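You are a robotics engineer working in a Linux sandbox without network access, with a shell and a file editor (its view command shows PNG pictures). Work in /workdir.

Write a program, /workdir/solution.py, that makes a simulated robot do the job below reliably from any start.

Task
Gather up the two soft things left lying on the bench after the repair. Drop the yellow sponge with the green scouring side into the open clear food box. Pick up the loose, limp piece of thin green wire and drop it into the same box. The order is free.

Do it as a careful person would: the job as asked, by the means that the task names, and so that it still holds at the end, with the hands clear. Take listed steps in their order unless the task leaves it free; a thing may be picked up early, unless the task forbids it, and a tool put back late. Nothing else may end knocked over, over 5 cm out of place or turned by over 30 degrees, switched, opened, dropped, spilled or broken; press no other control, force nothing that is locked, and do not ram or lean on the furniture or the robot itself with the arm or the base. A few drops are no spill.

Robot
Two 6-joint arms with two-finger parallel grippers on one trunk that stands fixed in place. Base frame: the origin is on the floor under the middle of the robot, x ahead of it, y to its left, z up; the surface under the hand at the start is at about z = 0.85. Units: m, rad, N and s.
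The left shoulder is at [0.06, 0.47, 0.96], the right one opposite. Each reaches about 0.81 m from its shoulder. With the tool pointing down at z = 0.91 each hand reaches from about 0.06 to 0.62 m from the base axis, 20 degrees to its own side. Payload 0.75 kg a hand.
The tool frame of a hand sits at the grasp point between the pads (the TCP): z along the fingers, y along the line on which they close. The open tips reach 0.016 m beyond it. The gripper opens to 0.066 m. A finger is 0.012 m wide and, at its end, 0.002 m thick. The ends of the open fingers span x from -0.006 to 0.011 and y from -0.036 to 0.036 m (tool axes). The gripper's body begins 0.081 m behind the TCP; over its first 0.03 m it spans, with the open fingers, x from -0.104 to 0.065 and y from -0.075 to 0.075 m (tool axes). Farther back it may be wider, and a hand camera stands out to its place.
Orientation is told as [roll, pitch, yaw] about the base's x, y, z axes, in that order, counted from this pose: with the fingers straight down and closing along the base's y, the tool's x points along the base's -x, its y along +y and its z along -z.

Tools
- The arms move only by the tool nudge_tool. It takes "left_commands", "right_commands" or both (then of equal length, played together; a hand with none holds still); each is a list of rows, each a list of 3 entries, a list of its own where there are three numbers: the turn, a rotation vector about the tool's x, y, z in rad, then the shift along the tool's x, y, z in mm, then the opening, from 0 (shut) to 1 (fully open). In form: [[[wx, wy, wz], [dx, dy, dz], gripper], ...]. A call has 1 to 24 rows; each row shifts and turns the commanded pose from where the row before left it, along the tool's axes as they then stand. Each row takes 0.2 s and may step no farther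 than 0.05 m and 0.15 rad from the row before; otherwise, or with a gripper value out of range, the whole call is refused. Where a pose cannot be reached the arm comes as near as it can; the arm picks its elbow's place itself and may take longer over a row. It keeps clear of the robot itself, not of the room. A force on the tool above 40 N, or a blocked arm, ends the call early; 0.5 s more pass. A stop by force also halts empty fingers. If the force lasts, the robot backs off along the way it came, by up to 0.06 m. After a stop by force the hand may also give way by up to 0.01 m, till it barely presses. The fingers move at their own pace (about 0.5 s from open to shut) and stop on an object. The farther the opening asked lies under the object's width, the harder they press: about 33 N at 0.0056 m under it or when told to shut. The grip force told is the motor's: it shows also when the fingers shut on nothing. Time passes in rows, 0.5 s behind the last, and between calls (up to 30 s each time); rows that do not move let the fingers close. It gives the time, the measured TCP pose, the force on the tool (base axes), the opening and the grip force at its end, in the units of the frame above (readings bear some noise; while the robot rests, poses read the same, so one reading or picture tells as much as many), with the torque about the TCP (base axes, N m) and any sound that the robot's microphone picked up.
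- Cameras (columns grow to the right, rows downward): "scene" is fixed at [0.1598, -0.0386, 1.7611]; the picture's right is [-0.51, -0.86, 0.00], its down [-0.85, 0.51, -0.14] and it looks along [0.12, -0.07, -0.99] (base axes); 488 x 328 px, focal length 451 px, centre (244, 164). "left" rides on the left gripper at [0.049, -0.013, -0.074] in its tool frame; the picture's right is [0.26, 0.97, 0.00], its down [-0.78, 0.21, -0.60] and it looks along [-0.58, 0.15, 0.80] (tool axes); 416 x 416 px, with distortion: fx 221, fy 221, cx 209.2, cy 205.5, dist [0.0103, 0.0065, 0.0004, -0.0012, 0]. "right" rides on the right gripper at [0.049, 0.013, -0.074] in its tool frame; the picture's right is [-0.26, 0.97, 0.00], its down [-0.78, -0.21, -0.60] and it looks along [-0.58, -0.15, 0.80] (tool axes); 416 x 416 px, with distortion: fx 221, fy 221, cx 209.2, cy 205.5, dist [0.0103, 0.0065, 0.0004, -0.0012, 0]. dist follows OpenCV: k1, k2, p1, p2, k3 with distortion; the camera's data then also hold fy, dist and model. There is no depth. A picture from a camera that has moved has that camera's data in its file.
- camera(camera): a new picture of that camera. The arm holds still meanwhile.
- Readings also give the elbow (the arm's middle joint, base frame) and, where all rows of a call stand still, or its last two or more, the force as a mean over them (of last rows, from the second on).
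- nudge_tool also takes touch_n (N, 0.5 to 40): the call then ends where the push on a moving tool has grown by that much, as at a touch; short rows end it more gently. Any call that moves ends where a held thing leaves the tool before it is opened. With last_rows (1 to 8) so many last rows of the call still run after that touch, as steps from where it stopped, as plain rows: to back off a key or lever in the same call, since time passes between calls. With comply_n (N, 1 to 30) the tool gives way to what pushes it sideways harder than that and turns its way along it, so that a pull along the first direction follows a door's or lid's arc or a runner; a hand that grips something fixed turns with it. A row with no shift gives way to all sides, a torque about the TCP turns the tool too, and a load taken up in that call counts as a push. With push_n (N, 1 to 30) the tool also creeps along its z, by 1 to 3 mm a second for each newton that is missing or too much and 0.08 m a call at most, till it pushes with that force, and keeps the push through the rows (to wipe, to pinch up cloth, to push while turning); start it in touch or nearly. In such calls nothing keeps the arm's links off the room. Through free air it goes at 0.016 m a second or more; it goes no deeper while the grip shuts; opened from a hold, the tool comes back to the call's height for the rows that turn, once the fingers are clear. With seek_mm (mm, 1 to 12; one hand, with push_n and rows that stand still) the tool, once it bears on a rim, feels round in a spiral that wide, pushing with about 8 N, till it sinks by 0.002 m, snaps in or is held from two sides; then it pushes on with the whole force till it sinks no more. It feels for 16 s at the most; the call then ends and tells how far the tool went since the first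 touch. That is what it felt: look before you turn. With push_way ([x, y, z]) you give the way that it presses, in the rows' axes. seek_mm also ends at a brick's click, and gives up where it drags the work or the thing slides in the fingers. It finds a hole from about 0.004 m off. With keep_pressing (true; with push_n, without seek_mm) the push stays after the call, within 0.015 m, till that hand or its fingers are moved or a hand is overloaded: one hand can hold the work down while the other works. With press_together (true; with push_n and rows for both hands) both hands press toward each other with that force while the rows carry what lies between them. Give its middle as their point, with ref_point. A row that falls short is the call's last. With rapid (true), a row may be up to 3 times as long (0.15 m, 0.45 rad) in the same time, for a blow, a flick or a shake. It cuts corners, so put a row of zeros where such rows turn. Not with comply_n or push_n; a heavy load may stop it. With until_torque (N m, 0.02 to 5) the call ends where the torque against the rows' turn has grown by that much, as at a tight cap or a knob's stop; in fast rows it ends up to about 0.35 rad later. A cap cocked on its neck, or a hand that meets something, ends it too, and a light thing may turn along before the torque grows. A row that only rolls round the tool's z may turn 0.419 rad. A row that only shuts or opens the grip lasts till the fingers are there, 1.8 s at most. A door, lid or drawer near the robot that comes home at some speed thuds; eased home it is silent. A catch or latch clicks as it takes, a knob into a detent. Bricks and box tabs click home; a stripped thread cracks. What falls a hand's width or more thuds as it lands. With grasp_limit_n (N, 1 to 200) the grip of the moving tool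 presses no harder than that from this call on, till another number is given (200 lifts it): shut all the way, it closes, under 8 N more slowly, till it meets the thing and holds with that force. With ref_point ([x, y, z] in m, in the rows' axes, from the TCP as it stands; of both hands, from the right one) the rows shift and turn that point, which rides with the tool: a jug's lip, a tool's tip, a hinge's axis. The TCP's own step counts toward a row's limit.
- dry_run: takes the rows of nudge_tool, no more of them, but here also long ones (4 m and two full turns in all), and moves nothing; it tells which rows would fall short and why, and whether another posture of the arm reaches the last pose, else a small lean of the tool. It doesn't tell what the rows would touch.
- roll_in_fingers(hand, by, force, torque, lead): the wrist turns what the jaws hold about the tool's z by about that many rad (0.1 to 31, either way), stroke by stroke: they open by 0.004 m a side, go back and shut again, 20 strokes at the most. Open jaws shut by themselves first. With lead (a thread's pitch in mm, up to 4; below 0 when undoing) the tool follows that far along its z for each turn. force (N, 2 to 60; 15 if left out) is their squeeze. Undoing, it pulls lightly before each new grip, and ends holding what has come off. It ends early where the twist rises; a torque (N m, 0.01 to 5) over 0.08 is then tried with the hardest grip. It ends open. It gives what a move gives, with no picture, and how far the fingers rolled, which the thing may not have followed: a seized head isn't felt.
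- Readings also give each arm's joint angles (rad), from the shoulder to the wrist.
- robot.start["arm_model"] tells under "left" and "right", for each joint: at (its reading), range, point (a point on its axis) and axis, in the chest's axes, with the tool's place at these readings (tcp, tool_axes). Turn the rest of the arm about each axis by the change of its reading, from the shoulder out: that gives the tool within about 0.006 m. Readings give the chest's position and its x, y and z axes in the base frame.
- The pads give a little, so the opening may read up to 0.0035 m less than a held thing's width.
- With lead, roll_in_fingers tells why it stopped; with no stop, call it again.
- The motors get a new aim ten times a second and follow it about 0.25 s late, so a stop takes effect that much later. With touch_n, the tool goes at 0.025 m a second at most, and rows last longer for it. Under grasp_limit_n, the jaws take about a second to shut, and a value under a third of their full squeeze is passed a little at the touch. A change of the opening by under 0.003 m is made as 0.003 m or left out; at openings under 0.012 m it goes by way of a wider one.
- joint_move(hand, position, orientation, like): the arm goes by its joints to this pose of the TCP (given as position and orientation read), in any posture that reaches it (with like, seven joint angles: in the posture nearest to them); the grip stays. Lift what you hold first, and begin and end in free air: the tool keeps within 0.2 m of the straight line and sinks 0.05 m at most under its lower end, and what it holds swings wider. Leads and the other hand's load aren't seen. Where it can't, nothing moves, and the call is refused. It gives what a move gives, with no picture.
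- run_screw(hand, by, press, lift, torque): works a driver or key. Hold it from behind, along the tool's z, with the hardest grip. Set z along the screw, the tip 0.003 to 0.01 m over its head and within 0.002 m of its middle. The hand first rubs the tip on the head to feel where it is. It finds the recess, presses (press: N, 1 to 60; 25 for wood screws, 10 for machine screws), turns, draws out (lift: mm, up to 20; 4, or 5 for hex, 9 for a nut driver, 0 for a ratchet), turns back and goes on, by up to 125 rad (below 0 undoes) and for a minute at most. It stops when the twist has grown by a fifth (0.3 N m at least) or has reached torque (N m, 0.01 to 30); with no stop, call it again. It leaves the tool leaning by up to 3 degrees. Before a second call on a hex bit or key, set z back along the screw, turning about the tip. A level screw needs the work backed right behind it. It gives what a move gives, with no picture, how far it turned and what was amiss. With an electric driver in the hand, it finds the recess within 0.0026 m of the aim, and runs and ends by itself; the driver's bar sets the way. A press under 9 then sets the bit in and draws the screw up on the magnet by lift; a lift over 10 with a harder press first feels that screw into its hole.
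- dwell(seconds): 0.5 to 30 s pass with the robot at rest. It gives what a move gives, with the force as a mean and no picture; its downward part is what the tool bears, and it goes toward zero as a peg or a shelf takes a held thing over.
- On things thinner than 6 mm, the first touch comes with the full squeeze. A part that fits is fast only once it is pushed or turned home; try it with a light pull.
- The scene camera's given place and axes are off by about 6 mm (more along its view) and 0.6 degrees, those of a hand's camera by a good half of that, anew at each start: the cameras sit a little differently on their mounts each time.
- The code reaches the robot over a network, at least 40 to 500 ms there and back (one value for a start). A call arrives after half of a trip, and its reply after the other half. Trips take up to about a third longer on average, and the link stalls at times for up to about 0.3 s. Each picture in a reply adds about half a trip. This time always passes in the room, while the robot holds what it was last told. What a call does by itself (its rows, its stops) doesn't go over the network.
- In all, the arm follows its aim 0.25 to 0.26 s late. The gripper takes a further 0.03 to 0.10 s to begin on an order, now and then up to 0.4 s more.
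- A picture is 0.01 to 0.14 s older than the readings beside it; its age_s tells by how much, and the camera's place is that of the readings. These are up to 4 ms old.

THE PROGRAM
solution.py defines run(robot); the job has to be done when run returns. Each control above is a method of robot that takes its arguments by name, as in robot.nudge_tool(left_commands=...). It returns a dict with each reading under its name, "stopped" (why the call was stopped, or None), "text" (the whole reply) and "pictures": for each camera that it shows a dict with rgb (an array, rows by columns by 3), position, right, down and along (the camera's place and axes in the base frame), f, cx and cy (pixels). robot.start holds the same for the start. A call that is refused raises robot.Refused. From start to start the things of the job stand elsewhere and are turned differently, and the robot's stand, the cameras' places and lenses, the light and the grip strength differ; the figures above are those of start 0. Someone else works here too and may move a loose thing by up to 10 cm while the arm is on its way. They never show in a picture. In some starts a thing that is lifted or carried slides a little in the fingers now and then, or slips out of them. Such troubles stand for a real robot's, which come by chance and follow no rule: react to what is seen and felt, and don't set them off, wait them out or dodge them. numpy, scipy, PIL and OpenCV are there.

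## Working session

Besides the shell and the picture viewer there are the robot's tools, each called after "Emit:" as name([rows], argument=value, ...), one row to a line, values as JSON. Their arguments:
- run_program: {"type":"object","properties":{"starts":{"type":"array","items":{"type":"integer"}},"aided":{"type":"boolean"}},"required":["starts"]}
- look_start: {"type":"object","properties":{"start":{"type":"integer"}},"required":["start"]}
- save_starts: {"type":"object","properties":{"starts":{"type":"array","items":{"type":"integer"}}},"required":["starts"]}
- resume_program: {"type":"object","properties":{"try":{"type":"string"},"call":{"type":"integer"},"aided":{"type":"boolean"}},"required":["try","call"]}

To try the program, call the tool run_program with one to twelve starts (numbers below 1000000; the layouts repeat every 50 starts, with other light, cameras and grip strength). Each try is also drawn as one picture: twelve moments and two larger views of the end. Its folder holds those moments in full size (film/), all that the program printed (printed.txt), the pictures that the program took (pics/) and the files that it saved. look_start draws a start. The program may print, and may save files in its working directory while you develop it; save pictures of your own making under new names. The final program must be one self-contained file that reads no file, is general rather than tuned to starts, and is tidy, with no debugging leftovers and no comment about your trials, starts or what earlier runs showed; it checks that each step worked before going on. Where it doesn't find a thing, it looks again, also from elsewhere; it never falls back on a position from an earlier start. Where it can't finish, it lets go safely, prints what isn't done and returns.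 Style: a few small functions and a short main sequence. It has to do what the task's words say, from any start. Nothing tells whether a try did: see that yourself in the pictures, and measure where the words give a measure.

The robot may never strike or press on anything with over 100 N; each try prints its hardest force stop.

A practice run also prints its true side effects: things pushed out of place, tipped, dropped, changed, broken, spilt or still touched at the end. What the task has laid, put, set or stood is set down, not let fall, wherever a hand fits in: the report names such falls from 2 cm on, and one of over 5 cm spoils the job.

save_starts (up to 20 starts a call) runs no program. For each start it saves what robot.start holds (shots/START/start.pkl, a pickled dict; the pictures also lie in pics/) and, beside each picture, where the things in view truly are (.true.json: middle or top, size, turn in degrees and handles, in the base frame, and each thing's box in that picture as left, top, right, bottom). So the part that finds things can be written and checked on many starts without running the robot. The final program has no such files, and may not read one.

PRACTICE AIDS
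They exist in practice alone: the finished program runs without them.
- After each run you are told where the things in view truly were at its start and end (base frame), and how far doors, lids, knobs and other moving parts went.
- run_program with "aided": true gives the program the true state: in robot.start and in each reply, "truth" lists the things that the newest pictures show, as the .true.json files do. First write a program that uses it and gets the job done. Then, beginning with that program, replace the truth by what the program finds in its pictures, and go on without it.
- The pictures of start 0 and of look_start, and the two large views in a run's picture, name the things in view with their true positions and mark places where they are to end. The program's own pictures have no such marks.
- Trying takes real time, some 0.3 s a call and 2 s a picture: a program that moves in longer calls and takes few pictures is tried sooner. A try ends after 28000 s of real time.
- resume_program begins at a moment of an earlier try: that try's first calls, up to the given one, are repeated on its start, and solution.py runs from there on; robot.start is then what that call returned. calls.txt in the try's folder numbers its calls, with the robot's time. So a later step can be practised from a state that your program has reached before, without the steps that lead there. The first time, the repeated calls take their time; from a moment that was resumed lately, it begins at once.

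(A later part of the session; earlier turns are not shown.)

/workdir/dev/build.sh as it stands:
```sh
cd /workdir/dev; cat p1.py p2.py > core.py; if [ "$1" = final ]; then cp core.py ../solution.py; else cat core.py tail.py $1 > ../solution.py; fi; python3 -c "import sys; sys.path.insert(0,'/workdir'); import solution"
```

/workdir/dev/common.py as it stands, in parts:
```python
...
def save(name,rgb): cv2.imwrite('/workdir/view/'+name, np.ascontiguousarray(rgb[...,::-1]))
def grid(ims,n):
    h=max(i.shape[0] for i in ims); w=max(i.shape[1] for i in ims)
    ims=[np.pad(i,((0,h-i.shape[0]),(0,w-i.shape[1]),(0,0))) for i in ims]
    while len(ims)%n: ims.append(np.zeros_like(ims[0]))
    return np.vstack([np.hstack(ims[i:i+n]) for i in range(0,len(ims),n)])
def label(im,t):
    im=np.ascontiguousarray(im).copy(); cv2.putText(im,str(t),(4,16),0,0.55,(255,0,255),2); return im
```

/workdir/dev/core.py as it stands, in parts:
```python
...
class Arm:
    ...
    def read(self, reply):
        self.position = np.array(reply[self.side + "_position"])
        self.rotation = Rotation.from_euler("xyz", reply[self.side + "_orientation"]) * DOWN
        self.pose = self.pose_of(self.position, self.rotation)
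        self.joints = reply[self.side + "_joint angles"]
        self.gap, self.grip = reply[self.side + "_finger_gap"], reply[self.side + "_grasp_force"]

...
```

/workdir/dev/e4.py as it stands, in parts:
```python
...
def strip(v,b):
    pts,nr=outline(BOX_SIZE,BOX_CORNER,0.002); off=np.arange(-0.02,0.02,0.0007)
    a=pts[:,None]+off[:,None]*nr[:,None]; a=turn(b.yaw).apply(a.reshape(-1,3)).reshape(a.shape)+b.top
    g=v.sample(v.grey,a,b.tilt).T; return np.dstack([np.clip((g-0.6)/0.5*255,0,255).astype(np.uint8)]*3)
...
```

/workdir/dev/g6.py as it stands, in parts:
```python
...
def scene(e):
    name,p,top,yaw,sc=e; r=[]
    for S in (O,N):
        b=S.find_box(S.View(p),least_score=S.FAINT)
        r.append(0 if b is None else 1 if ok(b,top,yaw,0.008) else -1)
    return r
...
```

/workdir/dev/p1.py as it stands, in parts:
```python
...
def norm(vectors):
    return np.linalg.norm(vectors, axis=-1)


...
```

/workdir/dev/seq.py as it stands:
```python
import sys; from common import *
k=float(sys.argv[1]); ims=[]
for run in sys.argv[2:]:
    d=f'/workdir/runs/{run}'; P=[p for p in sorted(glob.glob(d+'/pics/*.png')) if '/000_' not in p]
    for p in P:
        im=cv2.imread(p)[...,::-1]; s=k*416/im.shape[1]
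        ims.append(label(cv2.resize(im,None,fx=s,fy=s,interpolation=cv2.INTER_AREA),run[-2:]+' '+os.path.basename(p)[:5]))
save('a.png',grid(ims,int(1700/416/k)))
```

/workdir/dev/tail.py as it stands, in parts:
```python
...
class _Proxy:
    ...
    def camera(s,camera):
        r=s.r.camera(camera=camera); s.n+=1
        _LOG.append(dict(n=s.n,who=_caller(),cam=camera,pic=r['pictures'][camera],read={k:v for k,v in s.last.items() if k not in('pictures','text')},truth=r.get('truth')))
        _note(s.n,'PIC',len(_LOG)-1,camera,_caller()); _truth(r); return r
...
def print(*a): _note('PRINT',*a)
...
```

Emit:
run_program(starts=[8024,8025,8026,8027,8028,8029,8030,8031,8032,8033,8034,8035])

```text
start 8024: the program ran to its end; ended at 113 s after 76 calls; force stops 0; side effects: none; picture: runs/062_start8024/film.png
truly, at the start (base frame, m): sponge middle [0.474, -0.37, 0.866]; food box middle [0.39, -0.216, 0.88], turned -88.0 degrees; green wire middle [0.513, -0.218, 0.851]; used cable tie middle [0.581, 0.564, 0.852], turned -70.0 degrees; used cable tie middle [0.611, 0.552, 0.852], turned -20.0 degrees
truly, at the end (base frame, m): sponge middle [0.391, -0.218, 0.871]; food box middle [0.39, -0.216, 0.88], turned -88.0 degrees; throttle slider middle [0.587, -0.592, 0.892], slid to -0.0 (shut 0.0, open 0.04); transmitter power switch middle [0.595, -0.638, 0.892], slid to 0.0 (shut 0.0, open 0.012); used cable tie middle [0.581, 0.564, 0.852], turned -70.0 degrees; spare wheel middle [0.565, 0.735, 0.863], turned -50.0 degrees; spare shock absorber middle [0.604, 0.638, 0.856], turned -78.0 degrees; used cable tie middle [0.611, 0.552, 0.852], turned -20.0 degrees
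truly, parts that move: throttle slider slides from 0 (shut) to 40 (open) mm: -0 at the start, -0 to -0 on the way, -0 at the end; front left wheel turns from 0 (shut) to 360 (open) degrees: -0 at the start, -0 to -0 on the way, -0 at the end; servo lead turns from 0 (shut) to 50 (open) degrees: -0 at the start, -0 to -0 on the way, -0 at the end; suspension arm turns from 0 (shut) to 7 (open) degrees: -0 at the start, -0 to -0 on the way, -0 at the end; front right wheel turns from 0 (shut) to 360 (open) degrees: 0 at the start, 0 to 0 on the way, 0 at the end; pickup wheel turns from 0 (shut) to 360 (open) degrees: -0 at the start, -0 to -0 on the way, -0 at the end; servo lead turns from 0 (shut) to 50 (open) degrees: -0 at the start, -0 to -0 on the way, -0 at the end; servo lead turns from 0 (shut) to 50 (open) degrees: 0 at the start, 0 to 0 on the way, 0 at the end

start 8025: the program ran to its end; ended at 116 s after 99 calls; force stops 0; side effects: none; picture: runs/062_start8025/film.png
truly, at the start (base frame, m): sponge middle [0.392, -0.321, 0.866]; food box middle [0.514, 0.012, 0.88], turned -179.0 degrees; green wire middle [0.563, -0.168, 0.851]
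truly, at the end (base frame, m): sponge middle [0.523, 0.012, 0.871]; food box middle [0.514, 0.012, 0.88], turned -179.0 degrees
truly, parts that move: front left wheel turns from 0 (shut) to 360 (open) degrees: -0 at the start, -0 to -0 on the way, -0 at the end; suspension arm turns from 0 (shut) to 7 (open) degrees: -0 at the start, -0 to -0 on the way, -0 at the end; servo lead turns from 0 (shut) to 50 (open) degrees: -0 at the start, -0 to -0 on the way, 0 at the end; steering knuckle turns from 0 (shut) to 16 (open) degrees: 0 at the start, 0 to 0 on the way, 0 at the end; front right wheel turns from 0 (shut) to 360 (open) degrees: 0 at the start, 0 to 0 on the way, 0 at the end; pickup wheel turns from 0 (shut) to 360 (open) degrees: -0 at the start, -0 to -0 on the way, -0 at the end; servo lead turns from 0 (shut) to 50 (open) degrees: -0 at the start, -0 to -0 on the way, -0 at the end; servo lead turns from 0 (shut) to 50 (open) degrees: 0 at the start, 0 to 0 on the way, 0 at the end

start 8026: the program ran to its end; ended at 94 s after 71 calls; force stops 0; side effects: none; picture: runs/062_start8026/film.png
truly, at the start (base frame, m): sponge middle [0.374, -0.294, 0.866]; food box middle [0.416, 0.024, 0.88], turned 53.0 degrees; green wire middle [0.563, -0.118, 0.851]
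truly, at the end (base frame, m): sponge middle [0.421, 0.03, 0.872]; food box middle [0.416, 0.024, 0.88], turned 53.0 degrees
truly, parts that move: front left wheel turns from 0 (shut) to 360 (open) degrees: -0 at the start, -0 to -0 on the way, -0 at the end; suspension arm turns from 0 (shut) to 7 (open) degrees: -0 at the start, -0 to -0 on the way, -0 at the end; servo lead turns from 0 (shut) to 50 (open) degrees: -0 at the start, -0 to -0 on the way, -0 at the end; suspension arm turns from 0 (shut) to 7 (open) degrees: -0 at the start, -0 to -0 on the way, -0 at the end; suspension arm turns from 0 (shut) to 7 (open) degrees: -0 at the start, -0 to -0 on the way, -0 at the end; steering knuckle turns from 0 (shut) to 16 (open) degrees: 0 at the start, 0 to 0 on the way, 0 at the end; motor fan turns from 0 (shut) to 360 (open) degrees: -0 at the start, -0 to -0 on the way, -0 at the end; rear left wheel turns from 0 (shut) to 360 (open) degrees: -0 at the start, -0 to -0 on the way, -0 at the end

start 8027: the program ran to its end; ended at 96 s after 73 calls; force stops 0; side effects: none; picture: runs/062_start8027/film.png
truly, at the start (base frame, m): sponge middle [0.334, -0.2, 0.866]; food box middle [0.465, -0.017, 0.88], turned -49.0 degrees; green wire middle [0.513, -0.168, 0.851]
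truly, at the end (base frame, m): sponge middle [0.469, -0.013, 0.872]; food box middle [0.47, -0.012, 0.88], turned -48.0 degrees; throttle slider middle [0.587, -0.542, 0.892], slid to -0.0 (shut 0.0, open 0.04); transmitter power switch middle [0.595, -0.588, 0.892], slid to 0.0 (shut 0.0, open 0.012); steering wheel middle [0.607, -0.65, 0.894], turned to 45.0 degrees (shut 0.0, open 90.0)
truly, parts that move: throttle slider slides from 0 (shut) to 40 (open) mm: -0 at the start, -0 to -0 on the way, -0 at the end; transmitter power switch slides from 0 (shut) to 12 (open) mm: 0 at the start, 0 to 0 on the way, 0 at the end; steering wheel turns from 0 (shut) to 90 (open) degrees: 45 at the start, 45 to 45 on the way, 45 at the end; front left wheel turns from 0 (shut) to 360 (open) degrees: -0 at the start, -0 to -0 on the way, -0 at the end; suspension arm turns from 0 (shut) to 7 (open) degrees: -0 at the start, -0 to -0 on the way, -0 at the end; servo lead turns from 0 (shut) to 50 (open) degrees: 0 at the start, 0 to 0 on the way, 0 at the end; servo lead turns from 0 (shut) to 50 (open) degrees: -0 at the start, -0 to -0 on the way, -0 at the end; suspension arm turns from 0 (shut) to 7 (open) degrees: -0 at the start, -0 to -0 on the way, -0 at the end

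start 8028: the program ran to its end; ended at 95 s after 76 calls; force stops 0; side effects: none; picture: runs/062_start8028/film.png
truly, at the start (base frame, m): sponge middle [0.322, -0.274, 0.866]; food box middle [0.313, 0.02, 0.88], turned 109.0 degrees; green wire middle [0.463, -0.218, 0.851]; front left wheel middle [0.637, -0.152, 0.88], turned to -0.0 degrees (shut 0.0, open 360.0); suspension arm middle [0.664, -0.128, 0.874], turned to -0.0 degrees (shut 0.0, open 7.0)
truly, at the end (base frame, m): sponge middle [0.313, 0.016, 0.872]; food box middle [0.313, 0.02, 0.88], turned 109.0 degrees; throttle slider middle [0.537, -0.592, 0.892], slid to -0.0 (shut 0.0, open 0.04); transmitter power switch middle [0.545, -0.638, 0.892], slid to 0.0 (shut 0.0, open 0.012); spare wheel middle [0.515, 0.735, 0.863], turned -50.0 degrees; steering wheel middle [0.557, -0.7, 0.894], turned to 45.0 degrees (shut 0.0, open 90.0); radio transmitter middle [0.596, -0.65, 0.893], turned -90.0 degrees
truly, parts that move: front left wheel turns from 0 (shut) to 360 (open) degrees: -0 at the start, -0 to -0 on the way, -0 at the end; suspension arm turns from 0 (shut) to 7 (open) degrees: -0 at the start, -0 to -0 on the way, -0 at the end; pickup wheel turns from 0 (shut) to 360 (open) degrees: -0 at the start, -0 to -0 on the way, -0 at the end; front right wheel turns from 0 (shut) to 360 (open) degrees: 0 at the start, 0 to 0 on the way, 0 at the end; servo lead turns from 0 (shut) to 50 (open) degrees: -0 at the start, -0 to -0 on the way, -0 at the end; servo lead turns from 0 (shut) to 50 (open) degrees: 0 at the start, 0 to 0 on the way, 0 at the end; servo lead turns from 0 (shut) to 50 (open) degrees: -0 at the start, -0 to -0 on the way, -0 at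 the end; gyro gain dial turns from 0 (shut) to 220 (open) degrees: 110 at the start, 110 to 110 on the way, 110 at the end

start 8029: the program ran to its end; ended at 182 s after 136 calls; force stops 0; side effects: none; picture: runs/062_start8029/film.png
truly, at the start (base frame, m): sponge middle [0.361, -0.249, 0.866]; food box middle [0.432, 0.092, 0.88], turned -70.0 degrees; green wire middle [0.513, -0.118, 0.851]; pickup wheel middle [0.743, 0.206, 0.878], turned to -0.0 degrees (shut 0.0, open 360.0)
truly, at the end (base frame, m): sponge middle [0.433, 0.092, 0.872]; food box middle [0.432, 0.092, 0.88], turned -70.0 degrees; throttle slider middle [0.587, -0.492, 0.892], slid to -0.0 (shut 0.0, open 0.04); transmitter power switch middle [0.595, -0.538, 0.892], slid to 0.0 (shut 0.0, open 0.012); steering wheel middle [0.607, -0.6, 0.894], turned to 45.0 degrees (shut 0.0, open 90.0)
truly, parts that move: pickup wheel turns from 0 (shut) to 360 (open) degrees: -0 at the start, -0 to -0 on the way, -0 at the end; throttle slider slides from 0 (shut) to 40 (open) mm: -0 at the start, -0 to -0 on the way, -0 at the end; transmitter power switch slides from 0 (shut) to 12 (open) mm: 0 at the start, 0 to 0 on the way, 0 at the end; front left wheel turns from 0 (shut) to 360 (open) degrees: -0 at the start, -0 to -0 on the way, -0 at the end; steering knuckle turns from 0 (shut) to 16 (open) degrees: 0 at the start, 0 to 0 on the way, 0 at the end; servo lead turns from 0 (shut) to 50 (open) degrees: -0 at the start, -0 to -0 on the way, -0 at the end; servo lead turns from 0 (shut) to 50 (open) degrees: 0 at the start, 0 to 0 on the way, 0 at the end; suspension arm turns from 0 (shut) to 7 (open) degrees: -0 at the start, -0 to -0 on the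 way, -0 at the end

start 8030: the program ran to its end; ended at 119 s after 77 calls; force stops 0; side effects: none; picture: runs/062_start8030/film.png
truly, at the start (base frame, m): sponge middle [0.48, -0.333, 0.866]; food box middle [0.485, -0.004, 0.88], turned 11.0 degrees; green wire middle [0.563, -0.118, 0.851]
truly, at the end (base frame, m): sponge middle [0.494, 0.022, 0.891]; food box middle [0.478, 0.021, 0.88], turned 0.0 degrees
truly, parts that move: front left wheel turns from 0 (shut) to 360 (open) degrees: -0 at the start, -0 to -0 on the way, -0 at the end; suspension arm turns from 0 (shut) to 7 (open) degrees: -0 at the start, -0 to -0 on the way, -0 at the end; servo lead turns from 0 (shut) to 50 (open) degrees: -0 at the start, -0 to -0 on the way, -0 at the end; servo lead turns from 0 (shut) to 50 (open) degrees: 0 at the start, 0 to 0 on the way, 0 at the end; suspension arm turns from 0 (shut) to 7 (open) degrees: -0 at the start, -0 to -0 on the way, -0 at the end; steering knuckle turns from 0 (shut) to 16 (open) degrees: 0 at the start, 0 to 0 on the way, 0 at the end; front right wheel turns from 0 (shut) to 360 (open) degrees: 0 at the start, 0 to 0 on the way, 0 at the end; pickup wheel turns from 0 (shut) to 360 (open) degrees: -0 at the start, -0 to -0 on the way, -0 at the end

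start 8031: the program ran to its end; ended at 106 s after 89 calls; force stops 0; side effects: none; picture: runs/062_start8031/film.png
truly, at the start (base frame, m): sponge middle [0.457, -0.215, 0.866]; food box middle [0.331, -0.008, 0.88], turned 125.0 degrees; green wire middle [0.463, -0.118, 0.851]; front left wheel middle [0.637, -0.052, 0.88], turned to -0.0 degrees (shut 0.0, open 360.0); servo lead middle [0.685, -0.105, 0.888], turned to 0.0 degrees (shut 0.0, open 50.0); servo lead middle [0.67, -0.113, 0.861], turned to -0.0 degrees (shut 0.0, open 50.0); throttle slider middle [0.537, -0.492, 0.892], slid to -0.0 (shut 0.0, open 0.04); suspension arm middle [0.664, -0.029, 0.874], turned to -0.0 degrees (shut 0.0, open 7.0); servo lead middle [0.701, -0.087, 0.891], turned to -0.0 degrees (shut 0.0, open 50.0)
truly, at the end (base frame, m): sponge middle [0.332, -0.007, 0.872]; food box middle [0.331, -0.008, 0.88], turned 125.0 degrees; green wire middle [0.329, -0.021, 0.855]; throttle slider middle [0.537, -0.492, 0.892], slid to -0.0 (shut 0.0, open 0.04); transmitter power switch middle [0.545, -0.538, 0.892], slid to 0.0 (shut 0.0, open 0.012); steering wheel middle [0.557, -0.6, 0.894], turned to 45.0 degrees (shut 0.0, open 90.0); radio transmitter middle [0.596, -0.55, 0.893], turned -90.0 degrees; marker cone middle [0.555, -0.705, 0.871], turned -90.0 degrees
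truly, parts that move: front left wheel turns from 0 (shut) to 360 (open) degrees: -0 at the start, -0 to -0 on the way, -0 at the end; servo lead turns from 0 (shut) to 50 (open) degrees: 0 at the start, 0 to 0 on the way, 0 at the end; servo lead turns from 0 (shut) to 50 (open) degrees: -0 at the start, -0 to -0 on the way, -0 at the end; throttle slider slides from 0 (shut) to 40 (open) mm: -0 at the start, -0 to -0 on the way, -0 at the end; suspension arm turns from 0 (shut) to 7 (open) degrees: -0 at the start, -0 to -0 on the way, -0 at the end; servo lead turns from 0 (shut) to 50 (open) degrees: -0 at the start, -0 to -0 on the way, -0 at the end; suspension arm turns from 0 (shut) to 7 (open) degrees: -0 at the start, -0 to -0 on the way, -0 at the end; suspension arm turns from 0 (shut) to 7 (open) degrees: -0 at the start, -0 to -0 on the way, -0 at the end

start 8032: the program ran to its end; ended at 89 s after 76 calls; force stops 0; side effects: none; picture: runs/062_start8032/film.png
truly, at the start (base frame, m): sponge middle [0.382, -0.412, 0.866]; food box middle [0.456, -0.178, 0.88], turned 109.0 degrees; green wire middle [0.563, -0.218, 0.851]; used cable tie middle [0.631, 0.563, 0.852], turned -70.0 degrees; used cable tie middle [0.662, 0.552, 0.852], turned -20.0 degrees; spare shock absorber middle [0.655, 0.637, 0.856], turned -78.0 degrees; used cable tie middle [0.691, 0.542, 0.852], turned 30.0 degrees; car stand middle [0.74, 0.43, 0.876], turned 0.0 degrees; spare shock absorber middle [0.713, 0.591, 0.856], turned -23.0 degrees; spare wheel middle [0.695, 0.7, 0.863], turned 30.0 degrees
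truly, at the end (base frame, m): sponge middle [0.402, -0.207, 0.872]; food box middle [0.401, -0.203, 0.88], turned 108.0 degrees; throttle slider middle [0.637, -0.592, 0.892], slid to -0.0 (shut 0.0, open 0.04)
truly, parts that move: front left wheel turns from 0 (shut) to 360 (open) degrees: -0 at the start, -0 to -0 on the way, -0 at the end; suspension arm turns from 0 (shut) to 7 (open) degrees: -0 at the start, -0 to -0 on the way, -0 at the end; servo lead turns from 0 (shut) to 50 (open) degrees: -0 at the start, -0 to -0 on the way, -0 at the end; suspension arm turns from 0 (shut) to 7 (open) degrees: -0 at the start, -0 to -0 on the way, -0 at the end; motor fan turns from 0 (shut) to 360 (open) degrees: -0 at the start, -0 to -0 on the way, -0 at the end; rear left wheel turns from 0 (shut) to 360 (open) degrees: -0 at the start, -0 to -0 on the way, -0 at the end; suspension arm turns from 0 (shut) to 7 (open) degrees: -0 at the start, -0 to -0 on the way, -0 at the end; battery lead turns from 0 (shut) to 30 (open) degrees: -0 at the start, -0 to -0 on the way, -0 at the end

start 8033: the program ran to its end; ended at 133 s after 78 calls; force stops 0; side effects: none; picture: runs/062_start8033/film.png
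truly, at the start (base frame, m): sponge middle [0.435, -0.463, 0.866]; food box middle [0.358, -0.047, 0.88], turned 62.0 degrees; green wire middle [0.513, -0.268, 0.851]; front left wheel middle [0.687, -0.202, 0.88], turned to -0.0 degrees (shut 0.0, open 360.0)
truly, at the end (base frame, m): sponge middle [0.355, -0.053, 0.872]; food box middle [0.358, -0.047, 0.88], turned 62.0 degrees; throttle slider middle [0.587, -0.642, 0.892], slid to -0.0 (shut 0.0, open 0.04); transmitter power switch middle [0.595, -0.688, 0.892], slid to 0.0 (shut 0.0, open 0.012); spare shock absorber middle [0.604, 0.588, 0.856], turned -78.0 degrees
truly, parts that move: front left wheel turns from 0 (shut) to 360 (open) degrees: -0 at the start, -0 to -0 on the way, -0 at the end; suspension arm turns from 0 (shut) to 7 (open) degrees: -0 at the start, -0 to -0 on the way, -0 at the end; servo lead turns from 0 (shut) to 50 (open) degrees: -0 at the start, -0 to -0 on the way, -0 at the end; pickup wheel turns from 0 (shut) to 360 (open) degrees: -0 at the start, -0 to -0 on the way, -0 at the end; steering knuckle turns from 0 (shut) to 16 (open) degrees: 0 at the start, 0 to 0 on the way, 0 at the end; servo lead turns from 0 (shut) to 50 (open) degrees: 0 at the start, 0 to 0 on the way, 0 at the end; front right wheel turns from 0 (shut) to 360 (open) degrees: 0 at the start, 0 to 0 on the way, 0 at the end; pickup wheel turns from 0 (shut) to 360 (open) degrees: -0 at the start, -0 to -0 on the way, -0 at the end

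start 8034: the program ran to its end; ended at 92 s after 75 calls; force stops 0; side effects: none; picture: runs/062_start8034/film.png
truly, at the start (base frame, m): sponge middle [0.381, -0.312, 0.866]; food box middle [0.517, -0.023, 0.88], turned -122.0 degrees; green wire middle [0.563, -0.168, 0.851]
truly, at the end (base frame, m): sponge middle [0.523, -0.017, 0.872]; food box middle [0.517, -0.023, 0.88], turned -122.0 degrees; throttle slider middle [0.637, -0.542, 0.892], slid to -0.0 (shut 0.0, open 0.04)
truly, parts that move: front left wheel turns from 0 (shut) to 360 (open) degrees: -0 at the start, -0 to -0 on the way, -0 at the end; suspension arm turns from 0 (shut) to 7 (open) degrees: -0 at the start, -0 to -0 on the way, -0 at the end; servo lead turns from 0 (shut) to 50 (open) degrees: -0 at the start, -0 to -0 on the way, 0 at the end; steering knuckle turns from 0 (shut) to 16 (open) degrees: 0 at the start, 0 to 0 on the way, 0 at the end; front right wheel turns from 0 (shut) to 360 (open) degrees: 0 at the start, 0 to 0 on the way, 0 at the end; pickup wheel turns from 0 (shut) to 360 (open) degrees: -0 at the start, -0 to -0 on the way, -0 at the end; motor fan turns from 0 (shut) to 360 (open) degrees: -0 at the start, -0 to -0 on the way, -0 at the end; pickup wheel turns from 0 (shut) to 360 (open) degrees: -0 at the start, -0 to -0 on the way, -0 at the end

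start 8035: the program ran to its end; ended at 118 s after 84 calls; force stops 0; side effects: none; picture: runs/062_start8035/film.png
truly, at the start (base frame, m): sponge middle [0.342, -0.288, 0.866]; food box middle [0.409, -0.027, 0.88], turned -7.0 degrees; green wire middle [0.463, -0.218, 0.851]; front left wheel middle [0.637, -0.152, 0.88], turned to -0.0 degrees (shut 0.0, open 360.0); suspension arm middle [0.664, -0.128, 0.874], turned to -0.0 degrees (shut 0.0, open 7.0); servo lead middle [0.685, -0.205, 0.888], turned to 0.0 degrees (shut 0.0, open 50.0); servo lead middle [0.671, -0.213, 0.861], turned to -0.0 degrees (shut 0.0, open 50.0); servo lead middle [0.701, -0.187, 0.891], turned to -0.0 degrees (shut 0.0, open 50.0)
truly, at the end (base frame, m): sponge middle [0.419, -0.028, 0.872]; food box middle [0.409, -0.027, 0.88], turned -7.0 degrees; throttle slider middle [0.537, -0.592, 0.892], slid to -0.0 (shut 0.0, open 0.04); transmitter power switch middle [0.545, -0.638, 0.892], slid to 0.0 (shut 0.0, open 0.012); spare shock absorber middle [0.554, 0.638, 0.856], turned -78.0 degrees; radio transmitter middle [0.596, -0.65, 0.893], turned -90.0 degrees; spare shock absorber middle [0.613, 0.591, 0.856], turned -23.0 degrees
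truly, parts that move: front left wheel turns from 0 (shut) to 360 (open) degrees: -0 at the start, -0 to -0 on the way, -0 at the end; suspension arm turns from 0 (shut) to 7 (open) degrees: -0 at the start, -0 to -0 on the way, -0 at the end; servo lead turns from 0 (shut) to 50 (open) degrees: 0 at the start, 0 to 0 on the way, 0 at the end; servo lead turns from 0 (shut) to 50 (open) degrees: -0 at the start, -0 to -0 on the way, -0 at the end; servo lead turns from 0 (shut) to 50 (open) degrees: -0 at the start, -0 to -0 on the way, -0 at the end; suspension arm turns from 0 (shut) to 7 (open) degrees: -0 at the start, -0 to -0 on the way, -0 at the end; suspension arm turns from 0 (shut) to 7 (open) degrees: -0 at the start, -0 to -0 on the way, -0 at the end; steering knuckle turns from 0 (shut) to 16 (open) degrees: 0 at the start, 0 to 0 on the way, 0 at the end
```

```bash
cd /workdir/dev; python3 chk.py 062; cp ../view/a.png ../view/b.png; python3 seq.py 0.55 062_start8030
```

```text
062_start8024 5 scene pics 
062_start8025 5 scene pics 
062_start8026 5 scene pics 
062_start8027 5 scene pics 
062_start8028 5 scene pics 
062_start8029 11 scene pics 
062_start8030 5 scene pics 
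062_start8031 5 scene pics 
062_start8032 7 scene pics 
062_start8033 5 scene pics 
062_start8034 5 scene pics 
062_start8035 9 scene pics 
```

View /workdir/view/b.png

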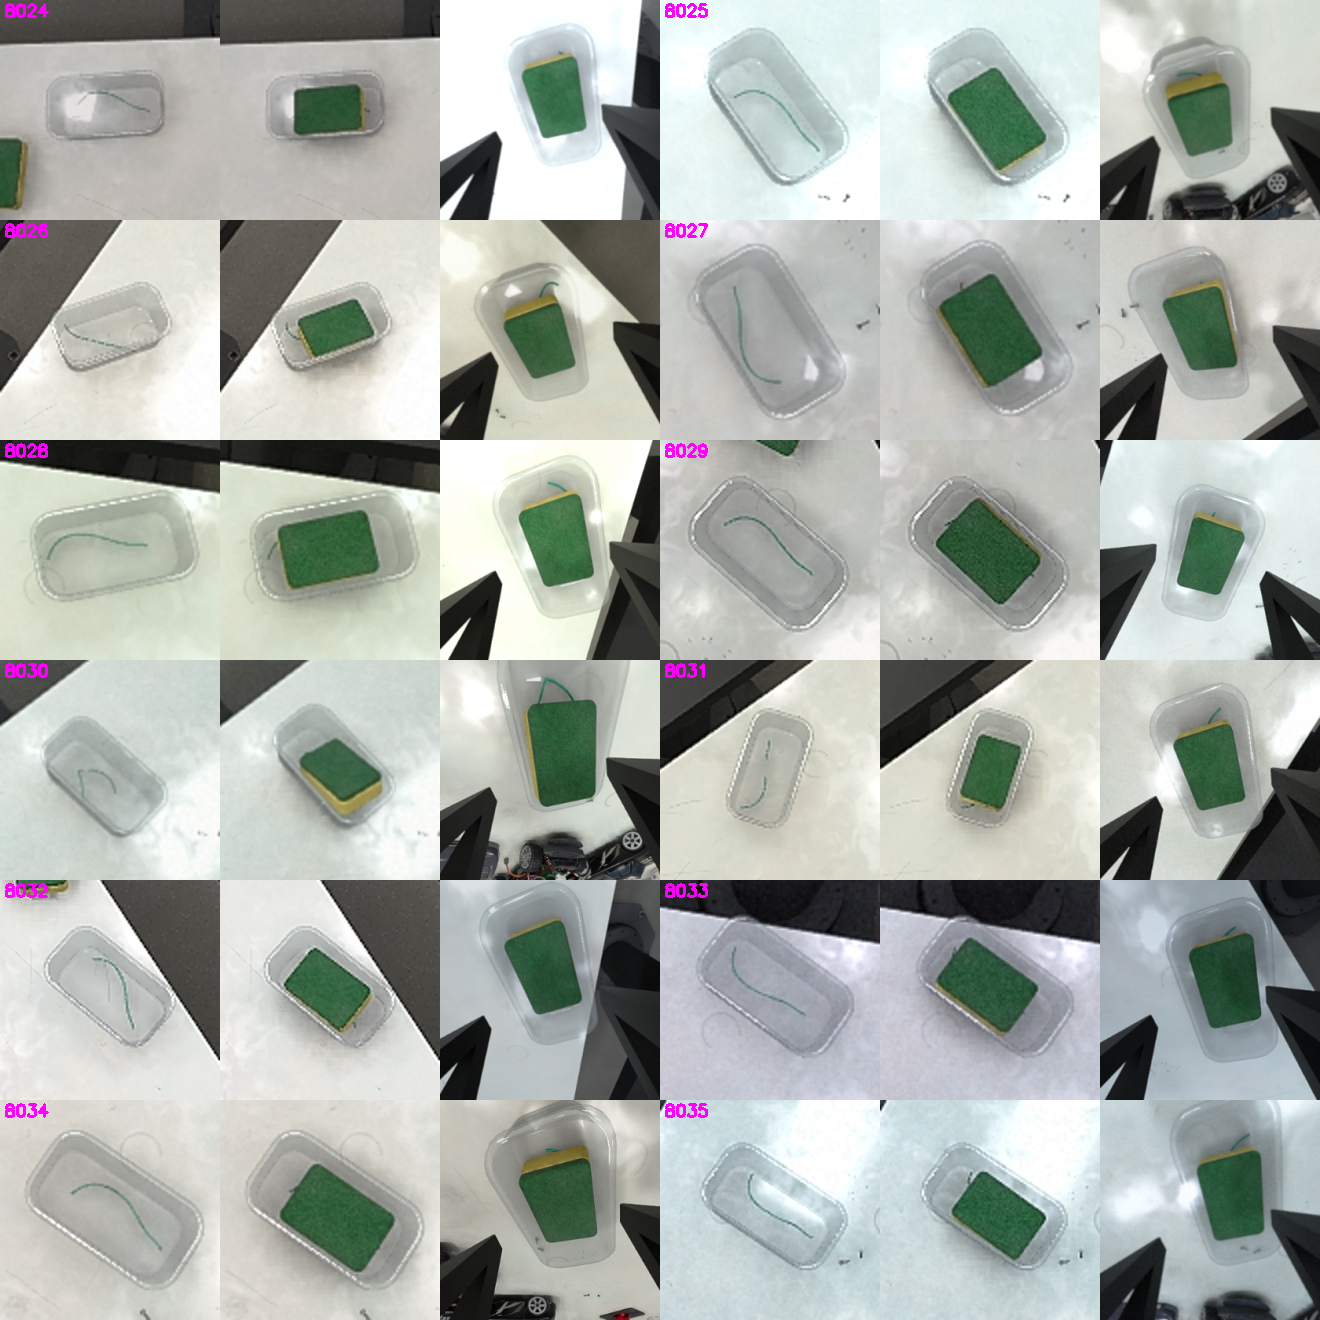

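View /workdir/view/a.png

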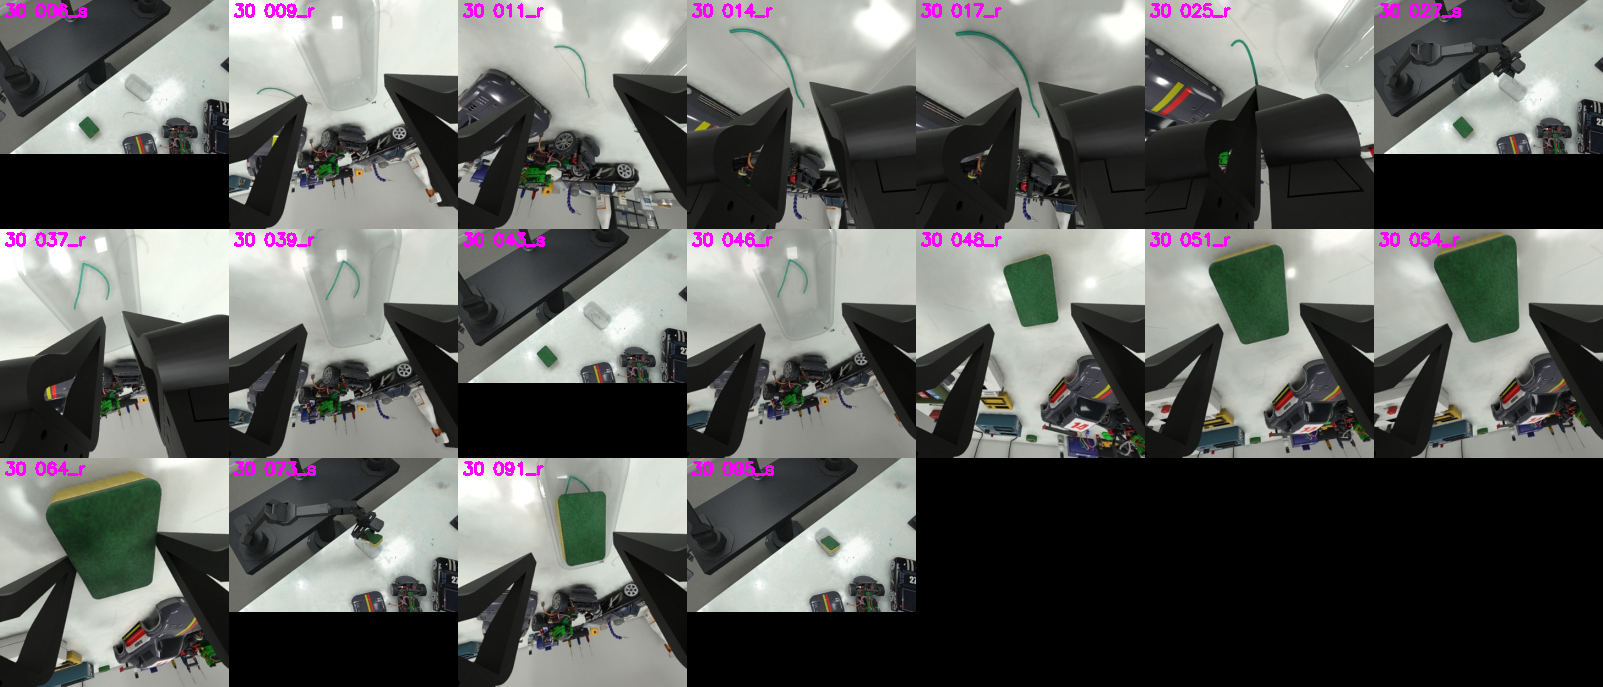

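```bash
cd /workdir; cp solution.py dev/solution_062.py; sed -n '56,80p' runs/062_start8030/calls.txt | tr '\n' ';'; cat > solution.py <<'E'
import numpy as np
def run(robot):
    s=robot.start
    print(s['time_s'],s['right_position'],np.round(np.degrees(s['right_orientation']),1),s['right_ft_force'],s['right_finger_gap'],s['right_grasp_force'],s['stopped'])
    robot.camera(camera='right'); robot.camera(camera='scene')
E
```

```text
56 85.1 s nudge_tool;57 87.1 s nudge_tool;58 92.3 s nudge_tool;59 92.6 s camera;60 94.2 s nudge_tool;61 95.2 s nudge_tool;62 96.5 s nudge_tool;63 97.5 s nudge_tool;64 98.5 s nudge_tool;65 100.1 s nudge_tool;66 101.7 s nudge_tool;67 103.1 s nudge_tool;68 104.8 s nudge_tool;69 106.4 s nudge_tool;70 108.5 s nudge_tool;71 110.1 s nudge_tool;72 111.1 s nudge_tool;73 112.7 s nudge_tool;74 113.1 s camera;75 117.5 s nudge_tool;76 118.5 s joint_move;77 118.8 s camera;
```

Emit:
resume_program(try="062_start8030", call=64)

```text
start 8030: the program ran to its end; ended at 100 s after 2 calls; force stops 0; side effects: sponge is still touched; picture: runs/063_start8030/film.png
truly, at the start (base frame, m): sponge middle [0.48, -0.333, 0.866]; food box middle [0.485, -0.004, 0.88], turned 11.0 degrees; green wire middle [0.563, -0.118, 0.851]
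truly, at the end (base frame, m): sponge middle [0.481, 0.015, 0.925]; food box middle [0.48, 0.005, 0.88], turned 3.0 degrees; green wire middle [0.47, 0.003, 0.86]; front left wheel middle [0.737, -0.052, 0.88], turned to -0.0 degrees (shut 0.0, open 360.0); suspension arm middle [0.764, -0.029, 0.874], turned to -0.0 degrees (shut 0.0, open 7.0); servo lead middle [0.77, -0.113, 0.861], turned to -0.0 degrees (shut 0.0, open 50.0); servo lead middle [0.785, -0.105, 0.888], turned to 0.0 degrees (shut 0.0, open 50.0); suspension arm middle [0.805, 0.021, 0.874], turned to -0.0 degrees (shut 0.0, open 7.0); steering knuckle middle [0.818, 0.047, 0.881], turned to 0.0 degrees (shut 0.0, open 16.0); front right wheel middle [0.823, 0.052, 0.88], turned to 0.0 degrees (shut 0.0, open 360.0); pickup wheel middle [0.793, 0.206, 0.878], turned to -0.0 degrees (shut 0.0, open 360.0); rally car chassis middle [0.853, -0.06, 0.911], turned -39.0 degrees; battery pack middle [0.873, -0.035, 0.871], turned 141.0 degrees; pickup wheel middle [0.889, 0.08, 0.878], turned to -0.0 degrees (shut 0.0, open 360.0); motor fan middle [0.878, -0.11, 0.895], turned to -0.0 degrees (shut 0.0, open 360.0); battery strap middle [0.909, -0.014, 0.881], turned to -0.0 degrees (shut 180.0, open 0.0)
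truly, parts that move: front left wheel turns from 0 (shut) to 360 (open) degrees: -0 at the start, -0 to -0 on the way, -0 at the end; suspension arm turns from 0 (shut) to 7 (open) degrees: -0 at the start, -0 to -0 on the way, -0 at the end; servo lead turns from 0 (shut) to 50 (open) degrees: -0 at the start, -0 to -0 on the way, -0 at the end; servo lead turns from 0 (shut) to 50 (open) degrees: 0 at the start, 0 to 0 on the way, 0 at the end; suspension arm turns from 0 (shut) to 7 (open) degrees: -0 at the start, -0 to -0 on the way, -0 at the end; steering knuckle turns from 0 (shut) to 16 (open) degrees: 0 at the start, 0 to 0 on the way, 0 at the end; front right wheel turns from 0 (shut) to 360 (open) degrees: 0 at the start, 0 to 0 on the way, 0 at the end; pickup wheel turns from 0 (shut) to 360 (open) degrees: -0 at the start, -0 to -0 on the way, -0 at the end
98.5 [0.4746, 0.0023, 0.9341] [  7.3 -29.3   9.8] [4.0, 4.6, 6.8] 0.0412 6.4 None
```

Emit:
resume_program(try="062_start8030", call=65)

```text
start 8030: the program ran to its end; ended at 101 s after 2 calls; force stops 0; side effects: sponge is still touched; picture: runs/064_start8030/film.png
truly, at the start (base frame, m): sponge middle [0.48, -0.333, 0.866]; food box middle [0.485, -0.004, 0.88], turned 11.0 degrees; green wire middle [0.563, -0.118, 0.851]
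truly, at the end (base frame, m): sponge middle [0.481, 0.014, 0.914]; food box middle [0.48, 0.008, 0.88], turned 3.0 degrees; green wire middle [0.47, 0.007, 0.86]; front left wheel middle [0.737, -0.052, 0.88], turned to -0.0 degrees (shut 0.0, open 360.0); suspension arm middle [0.764, -0.029, 0.874], turned to -0.0 degrees (shut 0.0, open 7.0); suspension arm middle [0.805, 0.021, 0.874], turned to -0.0 degrees (shut 0.0, open 7.0); steering knuckle middle [0.818, 0.047, 0.881], turned to 0.0 degrees (shut 0.0, open 16.0); front right wheel middle [0.823, 0.052, 0.88], turned to 0.0 degrees (shut 0.0, open 360.0); pickup wheel middle [0.793, 0.206, 0.878], turned to -0.0 degrees (shut 0.0, open 360.0); rally car chassis middle [0.853, -0.06, 0.911], turned -39.0 degrees; battery pack middle [0.873, -0.035, 0.871], turned 141.0 degrees; pickup wheel middle [0.889, 0.08, 0.878], turned to -0.0 degrees (shut 0.0, open 360.0); rally car shell middle [0.802, -0.243, 0.89], turned -27.0 degrees; model pickup middle [0.886, 0.178, 0.892], turned -53.0 degrees; battery lead middle [0.916, -0.031, 0.882], turned to -0.0 degrees (shut 0.0, open 30.0)
truly, parts that move: front left wheel turns from 0 (shut) to 360 (open) degrees: -0 at the start, -0 to -0 on the way, -0 at the end; suspension arm turns from 0 (shut) to 7 (open) degrees: -0 at the start, -0 to -0 on the way, -0 at the end; suspension arm turns from 0 (shut) to 7 (open) degrees: -0 at the start, -0 to -0 on the way, -0 at the end; steering knuckle turns from 0 (shut) to 16 (open) degrees: 0 at the start, 0 to 0 on the way, 0 at the end; front right wheel turns from 0 (shut) to 360 (open) degrees: 0 at the start, 0 to 0 on the way, 0 at the end; pickup wheel turns from 0 (shut) to 360 (open) degrees: -0 at the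 start, -0 to -0 on the way, -0 at the end; pickup wheel turns from 0 (shut) to 360 (open) degrees: -0 at the start, -0 to -0 on the way, -0 at the end; rear left wheel turns from 0 (shut) to 360 (open) degrees: -0 at the start, -0 to -0 on the way, -0 at the end
100.1 [0.4742, 0.002, 0.9325] [  7.2 -29.2   9.9] [-2.3, -2.6, 3.9] 0.066 0.0 None
```

Emit:
resume_program(try="062_start8030", call=69)

```text
start 8030: the program ran to its end; ended at 108 s after 2 calls; force stops 0; side effects: sponge is still touched; picture: runs/065_start8030/film.png
truly, at the start (base frame, m): sponge middle [0.48, -0.333, 0.866]; food box middle [0.485, -0.004, 0.88], turned 11.0 degrees; green wire middle [0.563, -0.118, 0.851]
truly, at the end (base frame, m): sponge middle [0.484, 0.014, 0.904]; food box middle [0.481, 0.011, 0.88], turned 2.0 degrees; green wire middle [0.468, 0.013, 0.855]; front left wheel middle [0.737, -0.052, 0.88], turned to -0.0 degrees (shut 0.0, open 360.0); suspension arm middle [0.764, -0.029, 0.874], turned to -0.0 degrees (shut 0.0, open 7.0); servo lead middle [0.785, -0.105, 0.888], turned to 0.0 degrees (shut 0.0, open 50.0); suspension arm middle [0.805, 0.021, 0.874], turned to -0.0 degrees (shut 0.0, open 7.0); steering knuckle middle [0.818, 0.047, 0.881], turned to 0.0 degrees (shut 0.0, open 16.0); front right wheel middle [0.823, 0.052, 0.88], turned to 0.0 degrees (shut 0.0, open 360.0); pickup wheel middle [0.793, 0.206, 0.878], turned to -0.0 degrees (shut 0.0, open 360.0); rally car chassis middle [0.853, -0.06, 0.911], turned -39.0 degrees; battery pack middle [0.873, -0.035, 0.871], turned 141.0 degrees; pickup wheel middle [0.889, 0.08, 0.878], turned to -0.0 degrees (shut 0.0, open 360.0); rally car shell middle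 [0.802, -0.243, 0.89], turned -27.0 degrees; model pickup middle [0.886, 0.178, 0.892], turned -53.0 degrees; battery lead middle [0.916, -0.031, 0.882], turned to -0.0 degrees (shut 0.0, open 30.0)
truly, parts that move: front left wheel turns from 0 (shut) to 360 (open) degrees: -0 at the start, -0 to -0 on the way, -0 at the end; suspension arm turns from 0 (shut) to 7 (open) degrees: -0 at the start, -0 to -0 on the way, -0 at the end; suspension arm turns from 0 (shut) to 7 (open) degrees: -0 at the start, -0 to -0 on the way, -0 at the end; steering knuckle turns from 0 (shut) to 16 (open) degrees: 0 at the start, 0 to 0 on the way, 0 at the end; front right wheel turns from 0 (shut) to 360 (open) degrees: 0 at the start, 0 to 0 on the way, 0 at the end; pickup wheel turns from 0 (shut) to 360 (open) degrees: -0 at the start, -0 to -0 on the way, -0 at the end; pickup wheel turns from 0 (shut) to 360 (open) degrees: -0 at the start, -0 to -0 on the way, -0 at the end; rear left wheel turns from 0 (shut) to 360 (open) degrees: -0 at the start, -0 to -0 on the way, -0 at the end
106.4 [0.4729, -0.0004, 0.9287] [  6.4 -28.4  10. ] [-9.2, -11.7, -2.7] 0.0656 0.3 None
```

```bash
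cd /workdir/dev; cat > r1.py <<'E'
import sys; from common import *
ims=[]
for r in sys.argv[1:]:
    d=glob.glob(f'/workdir/runs/{r}_*')[0]
    ims.append(label(cv2.imread(sorted(glob.glob(d+'/pics/*right.png'))[-1])[...,::-1],r))
    s=cv2.imread(sorted(glob.glob(d+'/pics/*scene.png'))[-1])[...,::-1]
    ims.append(cv2.resize(s[110:230,240:360],(416,416),interpolation=cv2.INTER_CUBIC))
save('a.png',grid(ims[::2]+ims[1::2],len(ims)//2))
E
python3 r1.py 063 064 065; sh build.sh
```

```text
(no output)
```

View /workdir/view/a.png

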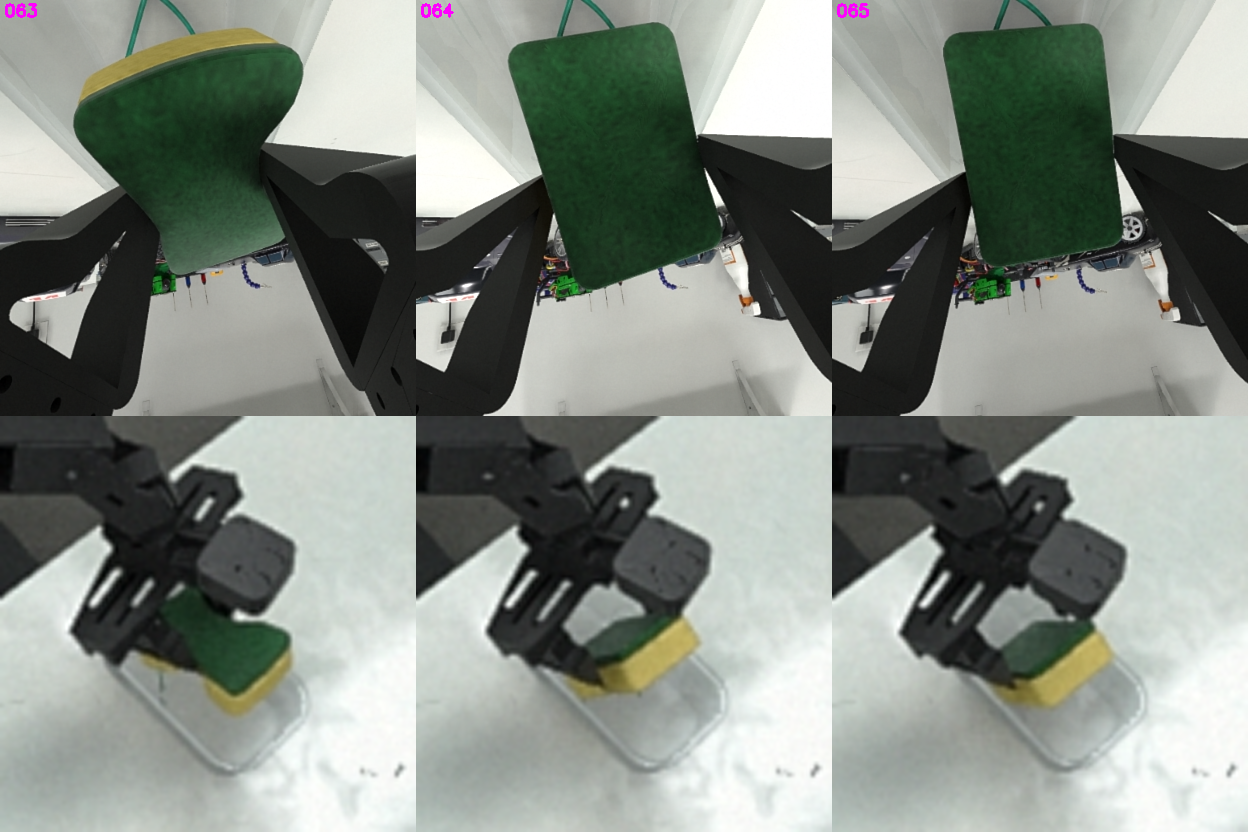

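```bash
cd /workdir/dev; cat > lat.py <<'E'
import glob,re,sys,numpy as np
rows=[]
for f in sorted(glob.glob('/workdir/runs/*/notes.txt')):
    run=f.split('/')[-2]
    if int(run[:3])<int(sys.argv[1]): continue
    T={}; state=None; box0=None; hb=None; lastpic=''
    L=open(f).read().split('\n')
    for i,l in enumerate(L):
        m=re.match(r'\s+TRUE (\w+ ?\w*) \(([^)]*)\)(.*)',l)
        if m: T[m.group(1).strip()]=(np.array(eval(m.group(2))),m.group(3).split())
        if 'PIC' in l: lastpic=l
        m=re.match(r'\s+find_box top\[\s*(\S+)\s+(\S+)\s+(\S+)\] yaw(\S+) tilt\[\s*(\S+)\s+(\S+)\s*\]',l)
        if m and 'inspect' in lastpic and 'food box' in T: hb=(np.array([float(x) for x in m.groups()]),T['food box'][0])
        m=re.match(r'\d+ t\S+ (.) (\S+) \[(.*?)\] \[(.*?)\] Fz \S+ gap (\S+)',l)
        if not m: continue
        if m.group(2)=='close_in<drop_in':
            if state is None: box0=T.get('food box')
            state=m
        elif m.group(2)=='set_opening<drop_in' and state is not None and box0 is not None and hb is not None:
            sp=float(state.group(5))>0.03
            if sp and 'sponge' in T and np.linalg.norm(hb[1]-box0[0])<0.004:
                p=np.array(state.group(3).split(),float); o=np.array(state.group(4).split(),float); a=np.radians(o[2])
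                e=(T['sponge'][0]-box0[0])[:2]*1000; R=np.array([[np.cos(a),np.sin(a)],[-np.sin(a),np.cos(a)]])
                rows.append((run,state.group(1),o,e,R@e,R@(T['sponge'][0][:2]*1000-p[:2]),R@(hb[1][:2]*1000-hb[0][:2]),hb[0][4:]))
            state=None
        else: state=None
rows.sort(key=lambda r:np.hypot(*r[2][:2]))
E=np.array([r[4] for r in rows]); lean=np.array([np.hypot(*r[2][:2]) for r in rows]); side=np.array([r[1]=='r' for r in rows])
for s in (1,0):
  for lo,hi in((0,10),(10,20),(20,28),(28,60)):
    k=(side==s)&(lean>=lo)&(lean<hi)
    if k.any(): print('lr'[s],lo,hi,k.sum(),'along',np.round([E[k,0].mean(),E[k,0].std()],1),'across',np.round([E[k,1].mean(),E[k,1].std(),abs(E[k,1]).max()],1))
for r in rows[-22:]: print(r[0],r[1],r[2],'err',np.round(r[4]),'sp-tcp',np.round(r[5]),'truebox-seen',np.round(r[6]),r[7])
E
python3 lat.py 39
```

```text
r 0 10 25 along [2.2 4.4] across [0.9 2.1 5.2]
r 10 20 19 along [2.3 4.6] across [0.3 3.4 9. ]
r 20 28 19 along [1.  2.3] across [0.2 1.9 3.4]
r 28 60 18 along [4.7 1.8] across [3.  2.4 6.2]
l 0 10 10 along [2.3 3.7] across [0.2 1.9 4. ]
l 10 20 12 along [2.1 4. ] across [-0.4  1.6  3. ]
l 20 28 3 along [1.9 1.9] across [0.5 1.1 1.3]
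l 28 60 1 along [0. 0.] across [0. 0. 0.]
042_start209 l [ -1. -27. -75.] err [ 4. -1.] sp-tcp [ 3. -1.] truebox-seen [-1.  0.] [ 1.9 -0.6]
048_start309 l [ -1. -27. -73.] err [2. 1.] sp-tcp [1. 0.] truebox-seen [-2. -0.] [ 1.7 -0.7]
045_start206 r [  3. -27.  33.] err [3. 1.] sp-tcp [7. 2.] truebox-seen [0. 0.] [ 0.5 -0.9]
041_start156 r [  1. -28.  32.] err [4. 2.] sp-tcp [6. 2.] truebox-seen [-2. -1.] [ 0.7 -1.6]
040_start106 r [  4. -28.  28.] err [5. 1.] sp-tcp [4. 2.] truebox-seen [-4.  1.] [ 0.3 -2.2]
040_start130 r [ 11. -27.  10.] err [5. 5.] sp-tcp [ 5. 12.] truebox-seen [-2.  5.] [-3.  -6.6]
042_start184 r [ -4. -30.  62.] err [7. 2.] sp-tcp [8. 4.] truebox-seen [-3.  2.] [ 3.2 -1.9]
044_start172 r [ -5. -30.  65.] err [7. 2.] sp-tcp [7. 1.] truebox-seen [-5. -1.] [3.9 0.1]
041_start184 r [ -1. -31.  56.] err [5. 2.] sp-tcp [6. 5.] truebox-seen [-2.  3.] [ 2.9 -1.9]
039_start66 l [-17. -27.  14.] err [0. 0.] sp-tcp [ 1. -5.] truebox-seen [ 1. -1.] [ 1.1 -0.4]
042_start152 r [ -1. -32.  48.] err [ 5. -2.] sp-tcp [5. 2.] truebox-seen [-5.  2.] [ 2.5 -1.3]
045_start202 r [ -1. -32.  47.] err [ 8. -1.] sp-tcp [8. 2.] truebox-seen [-4.  3.] [ 1.8 -1. ]
048_start302 r [ -1. -32.  47.] err [ 7. -0.] sp-tcp [6. 2.] truebox-seen [-6.  2.] [ 2.  -1.3]
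040_start84 r [ -3. -32.  59.] err [5. 4.] sp-tcp [7. 5.] truebox-seen [-3.  2.] [ 3.4 -1.7]
054_start7025 r [ 10. -37.   7.] err [3. 4.] sp-tcp [ 5. 12.] truebox-seen [-4.  7.] [-1.2 -3.4]
040_start125 r [ 14. -36.   2.] err [2. 4.] sp-tcp [ 2. 11.] truebox-seen [-6.  5.] [-1.1 -3.4]
041_start175 r [  7. -38.   8.] err [5. 4.] sp-tcp [ 6. 11.] truebox-seen [-5.  6.] [-1.3 -3.3]
039_start75 r [ 15. -37.   1.] err [3. 3.] sp-tcp [ 2. 11.] truebox-seen [-7.  5.] [-1.5 -3.7]
040_start116 r [ 18. -38.   7.] err [1. 6.] sp-tcp [3. 8.] truebox-seen [-3.  0.] [-3.5 -2.5]
041_start166 r [ 10. -42.  12.] err [6. 6.] sp-tcp [6. 7.] truebox-seen [-2.  0.] [-3.  -2.5]
051_start316 r [ 10. -42.  12.] err [3. 5.] sp-tcp [3. 6.] truebox-seen [-2. -1.] [-3.6 -2.3]
043_start216 r [ 11. -42.  12.] err [4. 6.] sp-tcp [6. 8.] truebox-seen [-2.  0.] [-3.7 -2.6]
```

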